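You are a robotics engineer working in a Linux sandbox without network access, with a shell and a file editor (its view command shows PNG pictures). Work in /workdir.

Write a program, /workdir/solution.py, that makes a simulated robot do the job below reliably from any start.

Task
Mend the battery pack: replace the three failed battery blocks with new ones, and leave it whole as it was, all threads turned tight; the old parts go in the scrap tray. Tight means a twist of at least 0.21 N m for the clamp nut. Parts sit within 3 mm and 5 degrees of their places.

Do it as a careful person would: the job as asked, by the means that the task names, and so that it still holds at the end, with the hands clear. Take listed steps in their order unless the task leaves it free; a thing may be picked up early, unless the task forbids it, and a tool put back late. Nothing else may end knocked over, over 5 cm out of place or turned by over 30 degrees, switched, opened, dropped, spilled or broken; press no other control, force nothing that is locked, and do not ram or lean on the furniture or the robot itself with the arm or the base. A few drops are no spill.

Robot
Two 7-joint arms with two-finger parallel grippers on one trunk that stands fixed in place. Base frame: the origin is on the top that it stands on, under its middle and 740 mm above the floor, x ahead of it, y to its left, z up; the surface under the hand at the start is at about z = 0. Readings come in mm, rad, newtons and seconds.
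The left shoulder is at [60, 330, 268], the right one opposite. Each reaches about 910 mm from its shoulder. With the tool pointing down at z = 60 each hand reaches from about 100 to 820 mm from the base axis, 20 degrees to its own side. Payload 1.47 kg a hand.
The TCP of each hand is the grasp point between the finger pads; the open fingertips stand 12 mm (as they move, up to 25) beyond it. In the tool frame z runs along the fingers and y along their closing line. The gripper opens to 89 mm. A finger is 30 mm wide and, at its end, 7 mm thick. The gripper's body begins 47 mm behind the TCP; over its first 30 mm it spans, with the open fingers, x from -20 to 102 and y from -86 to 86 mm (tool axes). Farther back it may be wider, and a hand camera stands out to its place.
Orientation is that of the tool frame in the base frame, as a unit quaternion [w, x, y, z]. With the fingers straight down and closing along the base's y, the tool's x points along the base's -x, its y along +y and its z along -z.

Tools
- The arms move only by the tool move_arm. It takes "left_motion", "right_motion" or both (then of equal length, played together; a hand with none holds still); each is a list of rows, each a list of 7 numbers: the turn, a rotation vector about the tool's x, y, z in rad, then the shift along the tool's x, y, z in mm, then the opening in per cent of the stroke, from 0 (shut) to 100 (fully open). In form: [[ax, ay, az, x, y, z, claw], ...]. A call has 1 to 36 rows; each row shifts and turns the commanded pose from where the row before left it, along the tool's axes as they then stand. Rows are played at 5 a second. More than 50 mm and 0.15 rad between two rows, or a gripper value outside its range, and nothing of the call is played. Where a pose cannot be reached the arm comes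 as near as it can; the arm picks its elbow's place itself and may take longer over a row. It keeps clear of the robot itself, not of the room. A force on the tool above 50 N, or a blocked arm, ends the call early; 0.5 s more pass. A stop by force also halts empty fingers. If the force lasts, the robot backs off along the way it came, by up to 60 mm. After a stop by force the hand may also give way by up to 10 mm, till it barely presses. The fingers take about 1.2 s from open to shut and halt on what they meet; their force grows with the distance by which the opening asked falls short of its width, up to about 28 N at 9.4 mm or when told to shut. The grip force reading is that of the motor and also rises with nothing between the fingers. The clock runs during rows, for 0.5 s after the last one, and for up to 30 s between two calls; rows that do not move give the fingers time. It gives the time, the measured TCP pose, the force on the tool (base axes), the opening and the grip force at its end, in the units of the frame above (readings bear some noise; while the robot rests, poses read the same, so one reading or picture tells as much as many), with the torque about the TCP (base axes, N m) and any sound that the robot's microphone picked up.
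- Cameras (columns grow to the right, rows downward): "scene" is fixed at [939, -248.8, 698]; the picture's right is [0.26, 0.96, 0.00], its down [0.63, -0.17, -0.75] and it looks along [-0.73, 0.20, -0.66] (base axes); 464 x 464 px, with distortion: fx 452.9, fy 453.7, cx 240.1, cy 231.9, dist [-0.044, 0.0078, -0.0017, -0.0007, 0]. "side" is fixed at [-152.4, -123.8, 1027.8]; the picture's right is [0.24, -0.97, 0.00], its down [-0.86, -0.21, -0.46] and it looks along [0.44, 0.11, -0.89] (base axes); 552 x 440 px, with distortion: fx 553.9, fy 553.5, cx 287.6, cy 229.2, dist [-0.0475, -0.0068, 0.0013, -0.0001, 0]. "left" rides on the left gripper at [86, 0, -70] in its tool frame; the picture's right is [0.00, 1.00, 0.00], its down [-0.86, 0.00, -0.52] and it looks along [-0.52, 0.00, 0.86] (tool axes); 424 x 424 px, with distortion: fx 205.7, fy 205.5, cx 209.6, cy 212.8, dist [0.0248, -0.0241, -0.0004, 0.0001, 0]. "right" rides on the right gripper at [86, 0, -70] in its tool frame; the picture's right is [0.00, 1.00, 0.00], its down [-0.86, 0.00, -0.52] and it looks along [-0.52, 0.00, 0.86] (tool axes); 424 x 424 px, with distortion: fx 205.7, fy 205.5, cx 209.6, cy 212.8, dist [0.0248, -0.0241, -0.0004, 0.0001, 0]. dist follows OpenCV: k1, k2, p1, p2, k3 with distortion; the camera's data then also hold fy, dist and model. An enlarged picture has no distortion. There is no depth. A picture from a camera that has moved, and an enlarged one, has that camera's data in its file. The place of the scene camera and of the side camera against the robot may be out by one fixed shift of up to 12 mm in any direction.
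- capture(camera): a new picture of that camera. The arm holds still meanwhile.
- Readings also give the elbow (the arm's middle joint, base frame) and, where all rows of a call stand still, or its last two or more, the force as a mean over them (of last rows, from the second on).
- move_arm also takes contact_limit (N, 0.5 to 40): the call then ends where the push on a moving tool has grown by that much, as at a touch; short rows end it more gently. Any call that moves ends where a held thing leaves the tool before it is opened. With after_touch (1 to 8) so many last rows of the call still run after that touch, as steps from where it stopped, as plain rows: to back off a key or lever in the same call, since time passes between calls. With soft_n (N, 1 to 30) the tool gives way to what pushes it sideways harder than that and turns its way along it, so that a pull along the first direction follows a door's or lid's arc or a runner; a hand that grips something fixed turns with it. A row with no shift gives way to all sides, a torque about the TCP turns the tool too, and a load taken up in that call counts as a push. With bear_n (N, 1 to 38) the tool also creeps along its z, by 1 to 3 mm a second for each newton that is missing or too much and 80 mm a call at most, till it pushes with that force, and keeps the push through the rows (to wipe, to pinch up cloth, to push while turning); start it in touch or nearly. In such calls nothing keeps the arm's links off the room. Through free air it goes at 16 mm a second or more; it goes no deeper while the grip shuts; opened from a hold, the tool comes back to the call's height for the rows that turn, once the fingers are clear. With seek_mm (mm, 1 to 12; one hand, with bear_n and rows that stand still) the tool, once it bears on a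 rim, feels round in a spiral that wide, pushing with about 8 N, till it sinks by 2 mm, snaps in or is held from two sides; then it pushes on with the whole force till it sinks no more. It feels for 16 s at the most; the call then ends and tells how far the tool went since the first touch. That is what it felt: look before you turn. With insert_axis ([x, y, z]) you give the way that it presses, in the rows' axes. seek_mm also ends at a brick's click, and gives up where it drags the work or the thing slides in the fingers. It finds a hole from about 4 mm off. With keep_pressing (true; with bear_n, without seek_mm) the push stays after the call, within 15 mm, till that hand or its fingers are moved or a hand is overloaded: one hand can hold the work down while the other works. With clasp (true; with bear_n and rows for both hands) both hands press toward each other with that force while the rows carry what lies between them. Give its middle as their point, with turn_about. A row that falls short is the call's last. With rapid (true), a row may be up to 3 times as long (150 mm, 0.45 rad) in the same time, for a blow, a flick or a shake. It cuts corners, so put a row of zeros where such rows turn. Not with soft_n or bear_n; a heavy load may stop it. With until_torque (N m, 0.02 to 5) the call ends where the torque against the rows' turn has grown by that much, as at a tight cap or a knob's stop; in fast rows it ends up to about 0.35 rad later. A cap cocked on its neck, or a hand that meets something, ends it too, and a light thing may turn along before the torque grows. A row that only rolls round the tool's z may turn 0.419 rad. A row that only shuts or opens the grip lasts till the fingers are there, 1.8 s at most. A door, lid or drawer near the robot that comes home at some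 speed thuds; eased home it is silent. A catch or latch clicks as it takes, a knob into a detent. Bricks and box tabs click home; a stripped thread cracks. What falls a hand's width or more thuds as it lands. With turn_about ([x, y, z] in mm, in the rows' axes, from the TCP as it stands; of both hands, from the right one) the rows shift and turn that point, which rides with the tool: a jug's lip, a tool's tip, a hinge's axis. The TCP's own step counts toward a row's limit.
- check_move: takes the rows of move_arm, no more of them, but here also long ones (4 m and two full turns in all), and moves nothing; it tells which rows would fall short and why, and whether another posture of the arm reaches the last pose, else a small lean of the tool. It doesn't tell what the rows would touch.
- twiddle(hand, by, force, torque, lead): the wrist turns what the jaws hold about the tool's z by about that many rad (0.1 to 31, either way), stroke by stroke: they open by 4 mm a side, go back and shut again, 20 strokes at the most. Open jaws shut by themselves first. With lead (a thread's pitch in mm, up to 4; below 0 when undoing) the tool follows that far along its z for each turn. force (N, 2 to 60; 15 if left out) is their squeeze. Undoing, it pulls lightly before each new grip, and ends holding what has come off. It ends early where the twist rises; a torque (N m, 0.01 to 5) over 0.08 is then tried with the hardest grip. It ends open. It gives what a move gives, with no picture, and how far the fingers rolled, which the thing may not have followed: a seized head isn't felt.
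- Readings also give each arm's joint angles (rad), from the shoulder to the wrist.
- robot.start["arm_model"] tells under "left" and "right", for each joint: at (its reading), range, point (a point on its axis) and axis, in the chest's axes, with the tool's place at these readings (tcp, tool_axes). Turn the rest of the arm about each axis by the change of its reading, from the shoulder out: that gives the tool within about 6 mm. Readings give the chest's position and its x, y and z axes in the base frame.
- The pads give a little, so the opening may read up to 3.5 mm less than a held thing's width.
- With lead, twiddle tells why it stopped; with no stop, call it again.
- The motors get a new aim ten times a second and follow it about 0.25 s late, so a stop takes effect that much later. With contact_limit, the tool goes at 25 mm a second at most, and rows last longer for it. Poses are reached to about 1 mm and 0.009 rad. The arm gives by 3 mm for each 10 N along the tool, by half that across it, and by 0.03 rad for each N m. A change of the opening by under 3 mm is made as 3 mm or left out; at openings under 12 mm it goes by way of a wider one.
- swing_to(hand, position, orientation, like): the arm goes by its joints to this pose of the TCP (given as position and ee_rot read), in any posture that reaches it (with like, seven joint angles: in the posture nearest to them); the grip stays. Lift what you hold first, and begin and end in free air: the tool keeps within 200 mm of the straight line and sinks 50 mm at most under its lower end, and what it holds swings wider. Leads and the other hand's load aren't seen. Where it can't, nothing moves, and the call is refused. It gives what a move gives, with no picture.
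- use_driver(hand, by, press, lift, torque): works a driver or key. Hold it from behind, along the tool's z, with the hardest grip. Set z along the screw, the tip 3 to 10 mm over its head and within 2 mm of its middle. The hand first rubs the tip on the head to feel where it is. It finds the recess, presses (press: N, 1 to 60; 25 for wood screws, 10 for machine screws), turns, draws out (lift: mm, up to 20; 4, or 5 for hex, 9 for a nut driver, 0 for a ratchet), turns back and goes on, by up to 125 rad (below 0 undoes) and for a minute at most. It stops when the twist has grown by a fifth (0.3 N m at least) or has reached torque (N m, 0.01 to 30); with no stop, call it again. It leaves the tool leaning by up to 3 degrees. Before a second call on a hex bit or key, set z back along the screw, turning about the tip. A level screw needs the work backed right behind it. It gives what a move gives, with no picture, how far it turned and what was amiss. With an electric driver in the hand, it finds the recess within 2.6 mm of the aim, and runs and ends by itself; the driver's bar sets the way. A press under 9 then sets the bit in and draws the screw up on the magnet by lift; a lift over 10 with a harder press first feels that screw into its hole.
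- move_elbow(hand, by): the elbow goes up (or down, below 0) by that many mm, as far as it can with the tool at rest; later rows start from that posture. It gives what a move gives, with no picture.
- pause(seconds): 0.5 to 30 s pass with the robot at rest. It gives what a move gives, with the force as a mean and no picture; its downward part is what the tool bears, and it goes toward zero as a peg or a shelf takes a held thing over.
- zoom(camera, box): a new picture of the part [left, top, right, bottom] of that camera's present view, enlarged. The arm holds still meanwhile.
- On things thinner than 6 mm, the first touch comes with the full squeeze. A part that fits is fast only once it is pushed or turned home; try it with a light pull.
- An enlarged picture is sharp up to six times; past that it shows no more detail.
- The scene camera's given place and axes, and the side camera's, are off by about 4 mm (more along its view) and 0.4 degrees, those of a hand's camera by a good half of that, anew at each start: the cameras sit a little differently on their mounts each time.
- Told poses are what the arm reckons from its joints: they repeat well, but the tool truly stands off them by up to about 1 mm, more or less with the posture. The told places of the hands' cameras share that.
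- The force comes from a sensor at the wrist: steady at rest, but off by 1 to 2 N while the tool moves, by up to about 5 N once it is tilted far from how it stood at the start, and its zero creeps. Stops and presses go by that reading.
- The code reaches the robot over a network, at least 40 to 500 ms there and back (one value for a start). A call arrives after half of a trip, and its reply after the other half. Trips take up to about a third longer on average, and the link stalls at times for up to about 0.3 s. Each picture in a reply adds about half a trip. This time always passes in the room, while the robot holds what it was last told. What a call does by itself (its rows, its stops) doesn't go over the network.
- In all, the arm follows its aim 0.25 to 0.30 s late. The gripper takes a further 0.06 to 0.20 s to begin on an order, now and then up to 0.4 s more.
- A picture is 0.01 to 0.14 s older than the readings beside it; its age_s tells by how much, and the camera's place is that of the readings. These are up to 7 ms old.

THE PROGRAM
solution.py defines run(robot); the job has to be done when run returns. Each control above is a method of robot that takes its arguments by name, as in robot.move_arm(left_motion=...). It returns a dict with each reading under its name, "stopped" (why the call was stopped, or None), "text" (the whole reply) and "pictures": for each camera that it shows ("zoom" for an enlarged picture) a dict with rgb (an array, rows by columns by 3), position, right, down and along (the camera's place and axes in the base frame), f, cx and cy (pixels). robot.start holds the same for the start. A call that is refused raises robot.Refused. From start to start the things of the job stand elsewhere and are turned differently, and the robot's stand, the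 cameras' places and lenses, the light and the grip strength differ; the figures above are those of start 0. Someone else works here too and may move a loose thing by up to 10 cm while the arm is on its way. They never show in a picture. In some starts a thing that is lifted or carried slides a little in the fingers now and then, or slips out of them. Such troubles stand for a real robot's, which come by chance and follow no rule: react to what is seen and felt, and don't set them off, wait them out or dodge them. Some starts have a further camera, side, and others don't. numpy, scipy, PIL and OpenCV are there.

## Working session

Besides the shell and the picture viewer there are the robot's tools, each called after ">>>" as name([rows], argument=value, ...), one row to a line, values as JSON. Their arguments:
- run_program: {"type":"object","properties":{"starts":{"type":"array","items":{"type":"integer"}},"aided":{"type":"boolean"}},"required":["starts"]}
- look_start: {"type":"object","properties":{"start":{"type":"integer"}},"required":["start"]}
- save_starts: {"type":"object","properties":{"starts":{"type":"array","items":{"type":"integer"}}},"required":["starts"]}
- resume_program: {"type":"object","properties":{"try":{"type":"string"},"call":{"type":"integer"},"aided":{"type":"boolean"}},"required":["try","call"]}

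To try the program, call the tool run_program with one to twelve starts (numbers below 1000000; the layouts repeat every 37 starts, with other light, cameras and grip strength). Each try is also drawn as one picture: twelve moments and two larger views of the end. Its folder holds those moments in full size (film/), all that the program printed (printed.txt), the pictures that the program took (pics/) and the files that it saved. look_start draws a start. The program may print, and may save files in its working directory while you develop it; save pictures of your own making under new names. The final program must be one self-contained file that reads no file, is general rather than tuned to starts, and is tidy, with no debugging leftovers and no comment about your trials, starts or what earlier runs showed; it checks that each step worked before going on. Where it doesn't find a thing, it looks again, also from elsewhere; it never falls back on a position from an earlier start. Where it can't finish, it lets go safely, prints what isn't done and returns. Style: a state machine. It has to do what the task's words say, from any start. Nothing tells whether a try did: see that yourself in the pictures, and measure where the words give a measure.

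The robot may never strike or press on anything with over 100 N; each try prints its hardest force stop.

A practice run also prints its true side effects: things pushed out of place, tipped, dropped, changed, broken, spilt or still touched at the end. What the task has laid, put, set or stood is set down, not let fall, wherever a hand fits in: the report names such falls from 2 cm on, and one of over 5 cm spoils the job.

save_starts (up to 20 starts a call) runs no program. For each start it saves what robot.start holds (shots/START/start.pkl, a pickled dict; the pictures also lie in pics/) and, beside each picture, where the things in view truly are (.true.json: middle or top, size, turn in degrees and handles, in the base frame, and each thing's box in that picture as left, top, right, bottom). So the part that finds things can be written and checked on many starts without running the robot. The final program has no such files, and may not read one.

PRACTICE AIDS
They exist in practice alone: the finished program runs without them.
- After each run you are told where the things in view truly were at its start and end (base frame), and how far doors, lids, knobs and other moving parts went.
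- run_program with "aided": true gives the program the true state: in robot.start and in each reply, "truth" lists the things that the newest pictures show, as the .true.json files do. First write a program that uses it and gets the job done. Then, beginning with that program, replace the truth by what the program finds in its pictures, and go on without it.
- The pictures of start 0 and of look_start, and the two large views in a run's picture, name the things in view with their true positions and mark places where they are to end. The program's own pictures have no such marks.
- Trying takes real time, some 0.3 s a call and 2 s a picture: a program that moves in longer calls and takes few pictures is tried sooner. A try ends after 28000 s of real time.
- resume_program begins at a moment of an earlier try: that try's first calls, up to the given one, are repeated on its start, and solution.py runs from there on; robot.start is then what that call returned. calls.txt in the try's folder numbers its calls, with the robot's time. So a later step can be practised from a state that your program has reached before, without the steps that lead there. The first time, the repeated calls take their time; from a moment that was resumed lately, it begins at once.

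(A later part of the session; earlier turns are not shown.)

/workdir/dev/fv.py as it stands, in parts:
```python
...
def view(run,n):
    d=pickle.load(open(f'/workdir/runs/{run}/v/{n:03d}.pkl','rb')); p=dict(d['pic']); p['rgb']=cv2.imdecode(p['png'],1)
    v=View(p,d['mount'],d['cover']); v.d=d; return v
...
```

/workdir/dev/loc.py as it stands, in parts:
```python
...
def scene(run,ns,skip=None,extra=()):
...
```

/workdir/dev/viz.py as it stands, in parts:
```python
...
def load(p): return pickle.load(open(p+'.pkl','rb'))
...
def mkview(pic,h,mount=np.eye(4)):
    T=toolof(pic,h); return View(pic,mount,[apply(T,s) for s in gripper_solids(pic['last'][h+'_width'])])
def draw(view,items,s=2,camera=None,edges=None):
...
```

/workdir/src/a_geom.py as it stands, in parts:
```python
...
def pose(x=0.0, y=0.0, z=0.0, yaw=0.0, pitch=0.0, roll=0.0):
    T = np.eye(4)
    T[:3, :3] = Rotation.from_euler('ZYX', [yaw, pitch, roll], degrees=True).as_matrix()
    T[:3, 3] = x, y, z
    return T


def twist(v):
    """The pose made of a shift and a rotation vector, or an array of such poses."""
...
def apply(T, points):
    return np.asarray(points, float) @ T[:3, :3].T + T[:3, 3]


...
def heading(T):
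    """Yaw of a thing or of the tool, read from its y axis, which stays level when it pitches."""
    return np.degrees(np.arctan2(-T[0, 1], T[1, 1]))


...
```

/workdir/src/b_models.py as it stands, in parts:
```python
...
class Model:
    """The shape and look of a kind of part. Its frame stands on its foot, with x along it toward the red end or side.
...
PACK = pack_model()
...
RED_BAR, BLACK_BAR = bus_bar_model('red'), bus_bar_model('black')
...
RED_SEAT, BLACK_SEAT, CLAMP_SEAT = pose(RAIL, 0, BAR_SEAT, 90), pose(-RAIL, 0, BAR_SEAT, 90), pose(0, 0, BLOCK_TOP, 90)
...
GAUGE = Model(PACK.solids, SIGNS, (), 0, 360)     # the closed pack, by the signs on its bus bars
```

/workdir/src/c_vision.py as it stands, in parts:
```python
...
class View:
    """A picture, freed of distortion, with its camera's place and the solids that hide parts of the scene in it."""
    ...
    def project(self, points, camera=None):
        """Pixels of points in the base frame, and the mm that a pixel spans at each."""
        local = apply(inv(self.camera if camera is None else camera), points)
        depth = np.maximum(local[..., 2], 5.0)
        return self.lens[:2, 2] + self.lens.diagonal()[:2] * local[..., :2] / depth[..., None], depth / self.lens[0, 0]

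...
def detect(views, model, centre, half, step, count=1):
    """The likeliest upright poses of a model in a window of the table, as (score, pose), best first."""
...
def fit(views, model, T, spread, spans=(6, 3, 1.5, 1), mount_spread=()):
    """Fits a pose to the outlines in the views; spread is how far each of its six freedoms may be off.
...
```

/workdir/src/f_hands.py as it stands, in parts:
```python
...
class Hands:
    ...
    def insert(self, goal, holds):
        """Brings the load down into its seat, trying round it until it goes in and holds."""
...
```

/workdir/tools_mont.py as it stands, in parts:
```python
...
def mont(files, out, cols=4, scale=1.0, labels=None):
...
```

```bash
cd /workdir && cat > dev/c2.py <<'EOF'
import sys; sys.path.insert(0,'/workdir/dev')
from fv import *
from scipy.optimize import least_squares
def centres(v,T):
    """pixel centres of the four signs, each fitted by itself"""
    out=[]
    for seat,m in ((RED_SEAT,RED_BAR),(BLACK_SEAT,BLACK_BAR)):
        for x in (-85,85):
            marks=[(c,p-(x,0,12.4)) for c,p in m.marks if c=='white' and p[:,0].mean()*x>0]
            M=Model(PACK.solids,marks,(),0,360); P=T@seat@pose(x,0,12.4)
            try: R,_,q=fit([v],M,P,(3,3,.01,.01,.01,.01),(4,2,1.5,1))
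            except Exception: continue
            if q>0.6: out.append((apply(seat,(x,0,12.4)),v.project(R[:3,3])[0]))
    return out
def solve(vs,obs,T0,free):
    sp=np.r_[5,5,.01,.15,.15,2,3,3,6,.4,.4,.4,0.02 if free else 1e-6]
    def res(x):
        p=x*sp; T=T0@twist(p[:6]); r=[]
        for v,o in zip(vs,obs):
            if not o: continue
            px,size=v.project(apply(T,[a for a,b in o]),v.told@twist(p[6:12])); px=v.lens[:2,2]+(px-v.lens[:2,2])*(1+p[12])
            r.append(((px-[b for a,b in o])*size[:,None]).ravel()/0.25)
        return np.r_[np.concatenate(r),x]
    s=least_squares(res,np.zeros(13)); p=s.x*sp
    return T0@twist(p[:6]),p[6:12],p[12],0.25*np.sqrt((s.fun[:-13]**2).mean())
def go(name,vs,truth):
    T=detect(vs[:1],PACK,truth,(24,24),3)[0][1]
    T,rough,_=fit(vs[:1],GAUGE,T,(5,5,.01,.01,.01,2),(6,3,1.5),(3,3,6,.3,.3,.3))
    for v in vs: v.camera=v.told@rough
    T,fine,q=fit(vs,GAUGE,T,(5,5,.01,.15,.15,2),(8,5,3,1.5,1),(3,3,3,.3,.3,.3))
    for v in vs: v.camera=v.told@rough@fine
    obs=[centres(v,T) for v in vs]
    s=f'{name} q{q:.2f} {np.r_[T[:2,3]-truth,heading(T)]} '
    for free in (0,1):
        R,m,f,r=solve(vs,obs,T,free); s+=f' | {np.r_[R[:2,3]-truth,heading(R)]} m{m} f{100*f:.2f}% rms{r:.2f}'
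    print(s)
if __name__=='__main__':
    for a in (5,10): go('021',[View((d:=view('021_start1',n)).d['pic']|{'rgb':cv2.imdecode(d.d['pic']['png'],1)},np.eye(4),d.d['cover']) for n in range(a,a+5)],np.array([365,40]))
    import json
    for s in (0,2,3,5,7,8,10,12,13,16,18,19):
        c=[t for t in json.load(open(glob.glob(f'shots/{s}/pics/*scene.true.json')[0]))['things'] if t['name']=='clamp bar'][0]
        for h in ('left','right'): go(f'{s}{h[0]} {c["yaw"]}',[mkview(load(f'runs/008_start{s}/cal{h}{k}'),h) for k in range(5)],np.array(c['centre'][:2]))
EOF
python dev/c2.py
```

```text
021 q0.73 [ 0.15  0.28 -0.41]  | [ 0.17  0.39 -0.49] m[ 0.95 -3.3   7.46 -0.49  0.3   0.28] f0.00% rms0.29 | [ 0.18  0.4  -0.36] m[ 0.89 -2.68  5.39 -0.37  0.33  0.15] f1.07% rms0.27
021 q0.93 [-0.46  0.56 -0.03]  | [-0.63  0.59  0.02] m[-0.96 -0.49 -1.9  -0.25  0.04 -0.11] f-0.00% rms0.26 | [-0.63  0.6   0.06] m[-0.96 -0.69 -1.2  -0.29  0.05 -0.15] f-0.35% rms0.26
0l -90.0 q0.89 [-0.7  0.1 -0.4]  | [-0.86  0.15 -0.45] m[-0.69 -3.88  3.26 -0.53  0.28  0.19] f0.00% rms0.17 | [-0.85  0.15 -0.45] m[-0.69 -3.59  1.92 -0.46  0.28  0.19] f0.68% rms0.15
0r -90.0 q0.92 [ 0.13 -0.55 -0.23]  | [ 0.12 -0.63 -0.28] m[ 0.87 -0.19  0.36 -0.04  0.   -0.03] f0.00% rms0.20 | [ 0.12 -0.63 -0.28] m[ 0.88 -0.09 -0.03 -0.02  0.   -0.03] f0.20% rms0.20
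2l -90.0 q0.85 [ 0.71 -0.34  0.23]  | [ 0.64 -0.18  0.21] m[ 0.14 -1.37  3.48 -0.1   0.12  0.07] f0.00% rms0.24 | [ 0.64 -0.18  0.21] m[ 0.15 -1.37  3.5  -0.1   0.12  0.07] f-0.01% rms0.24
2r -90.0 q0.92 [-0.65 -0.84 -0.15]  | [-0.65 -0.87 -0.2 ] m[-1.16 -1.3  -3.16 -0.03  0.01  0.04] f-0.00% rms0.14 | [-0.65 -0.87 -0.2 ] m[-1.16 -1.38 -2.78 -0.05  0.01  0.04] f-0.19% rms0.14
3l -90.0 q0.92 [-0.49  0.25  0.02]  | [-0.57  0.26 -0.06] m[-0.6   2.44 -2.09 -0.14  0.43  0.28] f-0.00% rms0.23 | [-0.57  0.26 -0.06] m[-0.6   2.28 -1.47 -0.17  0.43  0.28] f-0.31% rms0.23
3r -90.0 q0.89 [0.34 0.17 0.19]  | [0.23 0.21 0.12] m[-1.75  1.57  2.03 -0.13 -0.05 -0.02] f-0.00% rms0.26 | [0.23 0.21 0.13] m[-1.75  1.33  3.06 -0.19 -0.05 -0.02] f-0.52% rms0.25
5l -90.0 q0.92 [ 0.54 -0.61 -0.08]  | [ 0.51 -0.58 -0.11] m[-2.15  0.33  0.57  0.36 -0.26 -0.05] f-0.00% rms0.25 | [ 0.51 -0.58 -0.1 ] m[-2.16  0.07  1.72  0.31 -0.25 -0.06] f-0.58% rms0.24
5r -90.0 q0.91 [ 0.36 -0.03 -0.18]  | [ 0.15  0.05 -0.16] m[-1.75  0.32  2.23 -0.06 -0.04 -0.02] f-0.00% rms0.20 | [ 0.15  0.05 -0.18] m[-1.69 -0.05  3.82 -0.14 -0.06 -0.01] f-0.81% rms0.17
7l -90.0 q0.91 [ 0.04 -0.    0.13]  | [-0.06 -0.1   0.1 ] m[ 1.81 -3.07 -2.25 -0.24  0.13  0.03] f-0.00% rms0.20 | [-0.06 -0.1   0.1 ] m[ 1.81 -3.09 -2.13 -0.25  0.13  0.03] f-0.06% rms0.20
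7r -90.0 q0.84 [-0.12  0.74  0.13]  | [-0.27  0.68  0.1 ] m[-1.91 -0.41 -0.79 -0.16 -0.24 -0.11] f-0.00% rms0.26 | [-0.29  0.69  0.1 ] m[-1.98 -0.65  0.37 -0.22 -0.22 -0.11] f-0.59% rms0.25
8l -90.0 q0.93 [0.73 0.82 0.07]  | [0.8  0.77 0.03] m[-0.32 -1.53  5.81  0.07  0.25  0.16] f0.00% rms0.22 | [0.8  0.77 0.03] m[-0.32 -1.44  5.39  0.09  0.25  0.16] f0.21% rms0.22
8r -90.0 q0.93 [0.39 1.34 0.05]  | [0.27 1.42 0.06] m[ 0.72  0.51  3.12 -0.36 -0.11 -0.07] f0.00% rms0.17 | [0.27 1.42 0.07] m[ 0.71  0.62  2.66 -0.34 -0.11 -0.07] f0.24% rms0.17
10l -90.0 q0.92 [ 0.5  0.6 -0. ]  | [ 0.57  0.47 -0.02] m[ 0.2  -4.   -2.78 -0.11 -0.07 -0.06] f0.00% rms0.16 | [ 0.57  0.47 -0.03] m[ 0.21 -3.95 -3.04 -0.1  -0.07 -0.06] f0.13% rms0.16
10r -90.0 q0.72 [-0.12  0.06 -0.36]  | [-0.17  0.14 -0.4 ] m[-2.23 -0.45 -0.95 -0.38  0.13  0.16] f-0.00% rms0.37 | [-0.2   0.11 -0.43] m[-2.5  -1.33  2.14 -0.59  0.19  0.2 ] f-1.51% rms0.33
12l -90.0 q0.93 [0.03 0.31 0.16]  | [-0.07  0.36  0.15] m[ 0.29 -1.43  6.95  0.23  0.1   0.04] f0.00% rms0.15 | [-0.07  0.36  0.15] m[ 0.29 -1.41  6.91  0.24  0.1   0.04] f0.02% rms0.15
12r -90.0 q0.93 [-0.23  0.35  0.13]  | [-0.35  0.4   0.15] m[ 0.81 -0.56  0.6  -0.26 -0.03 -0.06] f-0.00% rms0.23 | [-0.35  0.4   0.14] m[ 0.81 -0.68  1.15 -0.28 -0.03 -0.06] f-0.28% rms0.23
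13l -90.0 q0.91 [ 0.01 -0.6   0.04]  | [ 0.15 -0.56  0.03] m[ 1.36 -0.85  0.05  0.06 -0.17 -0.12] f-0.00% rms0.19 | [ 0.15 -0.56  0.04] m[ 1.36 -0.88  0.18  0.06 -0.17 -0.12] f-0.06% rms0.19
13r -90.0 q0.92 [ 0.55 -0.79  0.09]  | [ 0.54 -0.89  0.09] m[-0.82 -1.14 -0.45 -0.36 -0.11 -0.05] f-0.00% rms0.11 | [ 0.54 -0.89  0.09] m[-0.82 -1.18 -0.28 -0.37 -0.11 -0.05] f-0.09% rms0.11
16l -90.0 q0.90 [-0.17  0.07  0.05]  | [-0.31  0.03  0.01] m[-1.7  -0.14 -1.99 -0.32  0.04  0.08] f0.00% rms0.21 | [-0.3   0.03  0.01] m[-1.69  0.02 -2.67 -0.28  0.04  0.08] f0.34% rms0.21
16r -90.0 q0.91 [-0.06  0.64  0.19]  | [-0.14  0.82  0.12] m[-2.56 -1.43  2.12 -0.13  0.24  0.22] f0.00% rms0.22 | [-0.13  0.81  0.12] m[-2.57 -1.18  1.08 -0.07  0.24  0.22] f0.53% rms0.20
18l -90.0 q0.91 [0.34 0.2  0.17]  | [0.2  0.15 0.17] m[ 0.09 -0.74  6.53  0.03 -0.07 -0.05] f-0.00% rms0.22 | [0.2  0.15 0.17] m[ 0.09 -0.73  6.49  0.03 -0.07 -0.05] f0.02% rms0.22
18r -90.0 q0.92 [-0.27  0.23  0.02]  | [-0.09  0.29  0.  ] m[-2.41  1.88 -4.12 -0.31  0.16  0.16] f-0.00% rms0.20 | [-0.09  0.29  0.  ] m[-2.4   1.81 -3.81 -0.33  0.15  0.16] f-0.15% rms0.20
19l -90.0 q0.92 [-0.16 -0.44 -0.07]  | [-0.19 -0.56 -0.05] m[-1.19  3.81 -2.92 -0.14  0.18  0.15] f-0.00% rms0.15 | [-0.19 -0.56 -0.05] m[-1.19  3.81 -2.89 -0.14  0.18  0.15] f-0.01% rms0.15
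19r -90.0 q0.93 [ 0.04 -0.21 -0.2 ]  | [ 0.05 -0.24 -0.24] m[ 0.36 -0.3   2.73 -0.32  0.01 -0.03] f0.00% rms0.15 | [ 0.05 -0.24 -0.24] m[ 0.35 -0.27  2.57 -0.31  0.01 -0.03] f0.08% rms0.15
```

```bash
cd /workdir && ls runs/002_start0 runs/002_start0/pics runs/003_start0/pics | head -70; cat runs/002_start0/calls.txt | cut -c1-150 | head -20
```

```text
runs/002_start0:
a0.pkl
a0.png
a1.pkl
a1.png
a10.pkl
a10.png
a2.pkl
a2.png
a3.pkl
a3.png
a4.pkl
a4.png
a5.pkl
a5.png
a6.pkl
a6.png
a7.pkl
a7.png
a8.pkl
a8.png
a9.pkl
a9.png
calls.txt
film
film.png
pics
printed.txt
solution.py

runs/002_start0/pics:
000_left.json
000_left.png
000_right.json
000_right.png
000_scene.json
000_scene.png
000_side.json
000_side.png
001_left.json
001_left.png
004_left.json
004_left.png
007_left.json
007_left.png
008_zoom.json
008_zoom.png
010_left.json
010_left.png
011_zoom.json
011_zoom.png
012_zoom.json
012_zoom.png
015_left.json
015_left.png
016_zoom.json
016_zoom.png
017_zoom.json
017_zoom.png
019_left.json
019_left.png
020_zoom.json
020_zoom.png

runs/003_start0/pics:
000_left.json
000_left.png
000_right.json
000_right.png
000_scene.json
1 0.2 s capture
2 2.7 s move_arm
3 4.4 s move_arm
4 4.7 s capture
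5 7.5 s move_arm
6 7.8 s capture
7 8.3 s zoom
8 10.3 s move_arm
9 10.6 s capture
10 11.0 s zoom
11 11.5 s zoom
12 13.1 s move_arm
13 13.4 s capture
14 13.9 s zoom
15 14.3 s zoom
16 17.7 s move_arm
17 18.0 s capture
18 18.5 s zoom
```

```bash
cd /workdir && python -c "
import cv2,numpy as np
ims=[cv2.resize(cv2.imread(f'runs/002_start0/pics/{n}.png'),(640,640),interpolation=cv2.INTER_CUBIC) for n in ('008_zoom','011_zoom','012_zoom')]
cv2.imwrite('tmp/m.png',np.hstack([ims[0][::-1,::-1],ims[1][::-1,::-1],ims[2][::-1,::-1]]))"; grep -il leaflet dev/*.py; ls runs/003_start0/*.png
```

```text
dev/harness.py
dev/loc.py
runs/003_start0/b0.png
runs/003_start0/b1.png
runs/003_start0/b2.png
runs/003_start0/b3.png
runs/003_start0/film.png
```

View /workdir/tmp/m.png

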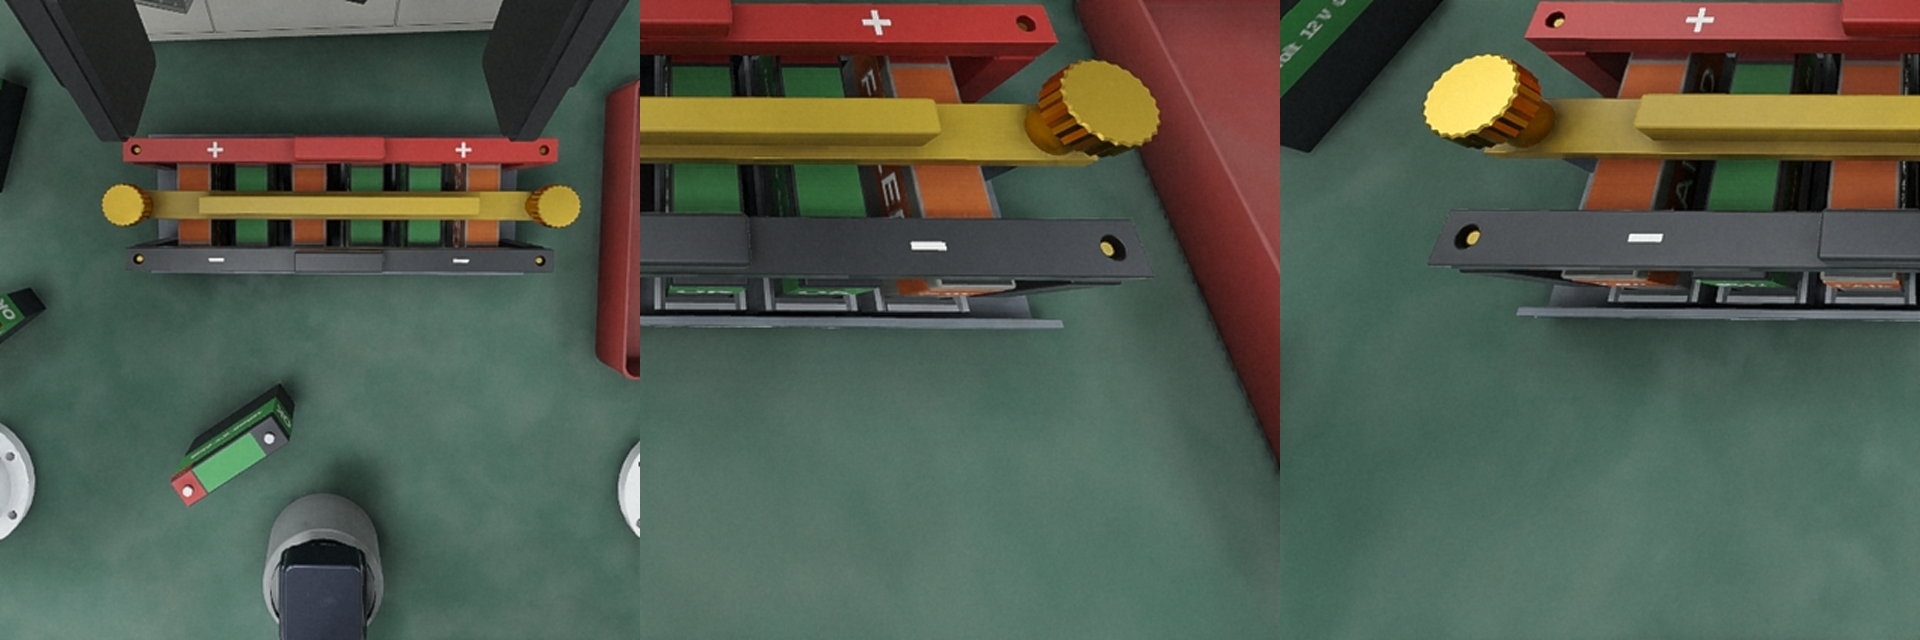

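```bash
cd /workdir && python -c "
import cv2,numpy as np
ims=[cv2.resize(cv2.imread(f'runs/003_start0/b{n}.png'),(640,640),interpolation=cv2.INTER_CUBIC) for n in range(4)]+[cv2.resize(cv2.imread(f'runs/002_start0/a{n}.png'),(640,640),interpolation=cv2.INTER_CUBIC) for n in (9,10)]
cv2.imwrite('tmp/m.png',np.vstack([np.hstack(ims[:3]),np.hstack(ims[3:])]))"
```

```text
(no output)
```

View /workdir/tmp/m.png

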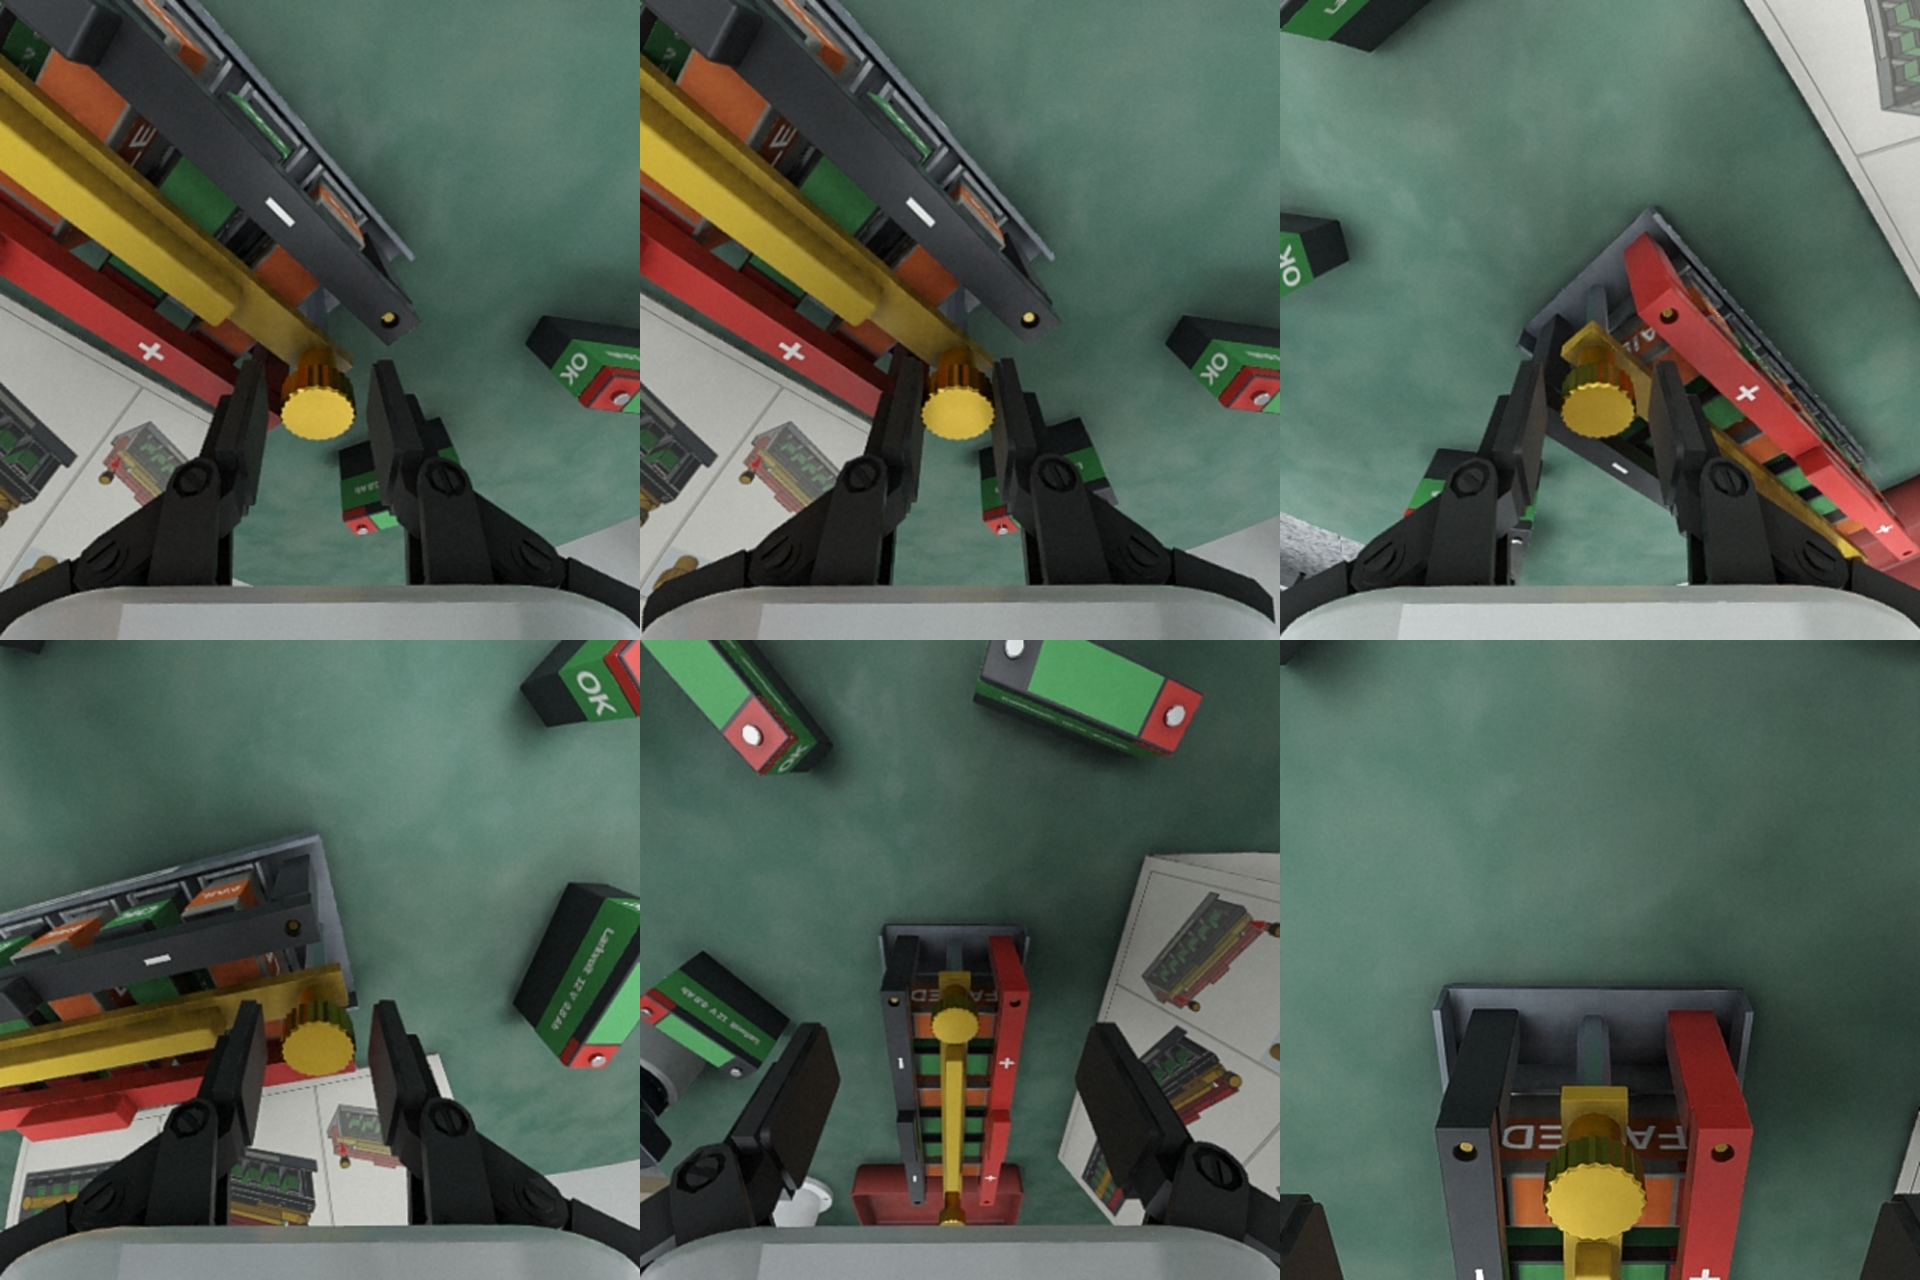

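```bash
cd /workdir && python - <<'EOF'
import sys; sys.path.insert(0,'/workdir/dev')
from fv import *
ims=[draw(view('021_start1',n),[],2.0) for n in (29,37,62)]
mont(ims,'tmp/m.png',3,1,[29,37,62])
EOF
grep -n "" dev/meas.py | head -30
```

```text
1:import pickle,cv2,numpy as np
2:def load(p): return pickle.load(open(p+'.pkl','rb'))
3:def proj(pic,P):
4:    d=np.asarray(P,float)-pic['position']; z=d@pic['along']; x=d@pic['right']/z; y=d@pic['down']/z
5:    if 'dist' in pic:
6:        k1,k2,p1,p2,k3=pic['dist']; r=x*x+y*y; g=1+r*(k1+r*(k2+r*k3))
7:        x,y=x*g+2*p1*x*y+p2*(r+2*x*x), y*g+p1*(r+2*y*y)+2*p2*x*y
8:    return np.stack([pic['cx']+pic['f']*x,pic['cy']+pic.get('fy',pic['f'])*y],-1)
9:def rect(pic,c,z,half,s=6,grid=5,U=(0,1,0),V=(1,0,0)):
10:    a=np.arange(-half[0]*s,half[0]*s+1)/s; b=np.arange(-half[1]*s,half[1]*s+1)/s
11:    A,Bv=np.meshgrid(a,b); P=np.array([c[0],c[1],z])+A[...,None]*np.array(U)+Bv[...,None]*np.array(V)
12:    uv=proj(pic,P).astype(np.float32); im=cv2.remap(pic['rgb'][:,:,::-1].copy(),uv[...,0],uv[...,1],cv2.INTER_CUBIC)
13:    ov=im.copy()
14:    for k in range(-half[0]//grid*grid,half[0]+1,grid):
15:        x=int((k+half[0])*s); cv2.line(ov,(x,0),(x,im.shape[0]),(255,255,0) if k%10==0 else (160,160,160),1)
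16:        if k%10==0: cv2.putText(im,str(k),(x+1,10),0,0.35,(255,255,255))
17:    for k in range(-half[1]//grid*grid,half[1]+1,grid):
18:        y=int((k+half[1])*s); cv2.line(ov,(0,y),(im.shape[1],y),(255,255,0) if k%10==0 else (160,160,160),1)
19:        if k%10==0: cv2.putText(im,str(k),(1,y-1),0,0.35,(255,255,255))
20:    return cv2.addWeighted(im,0.65,ov,0.35,0)
```

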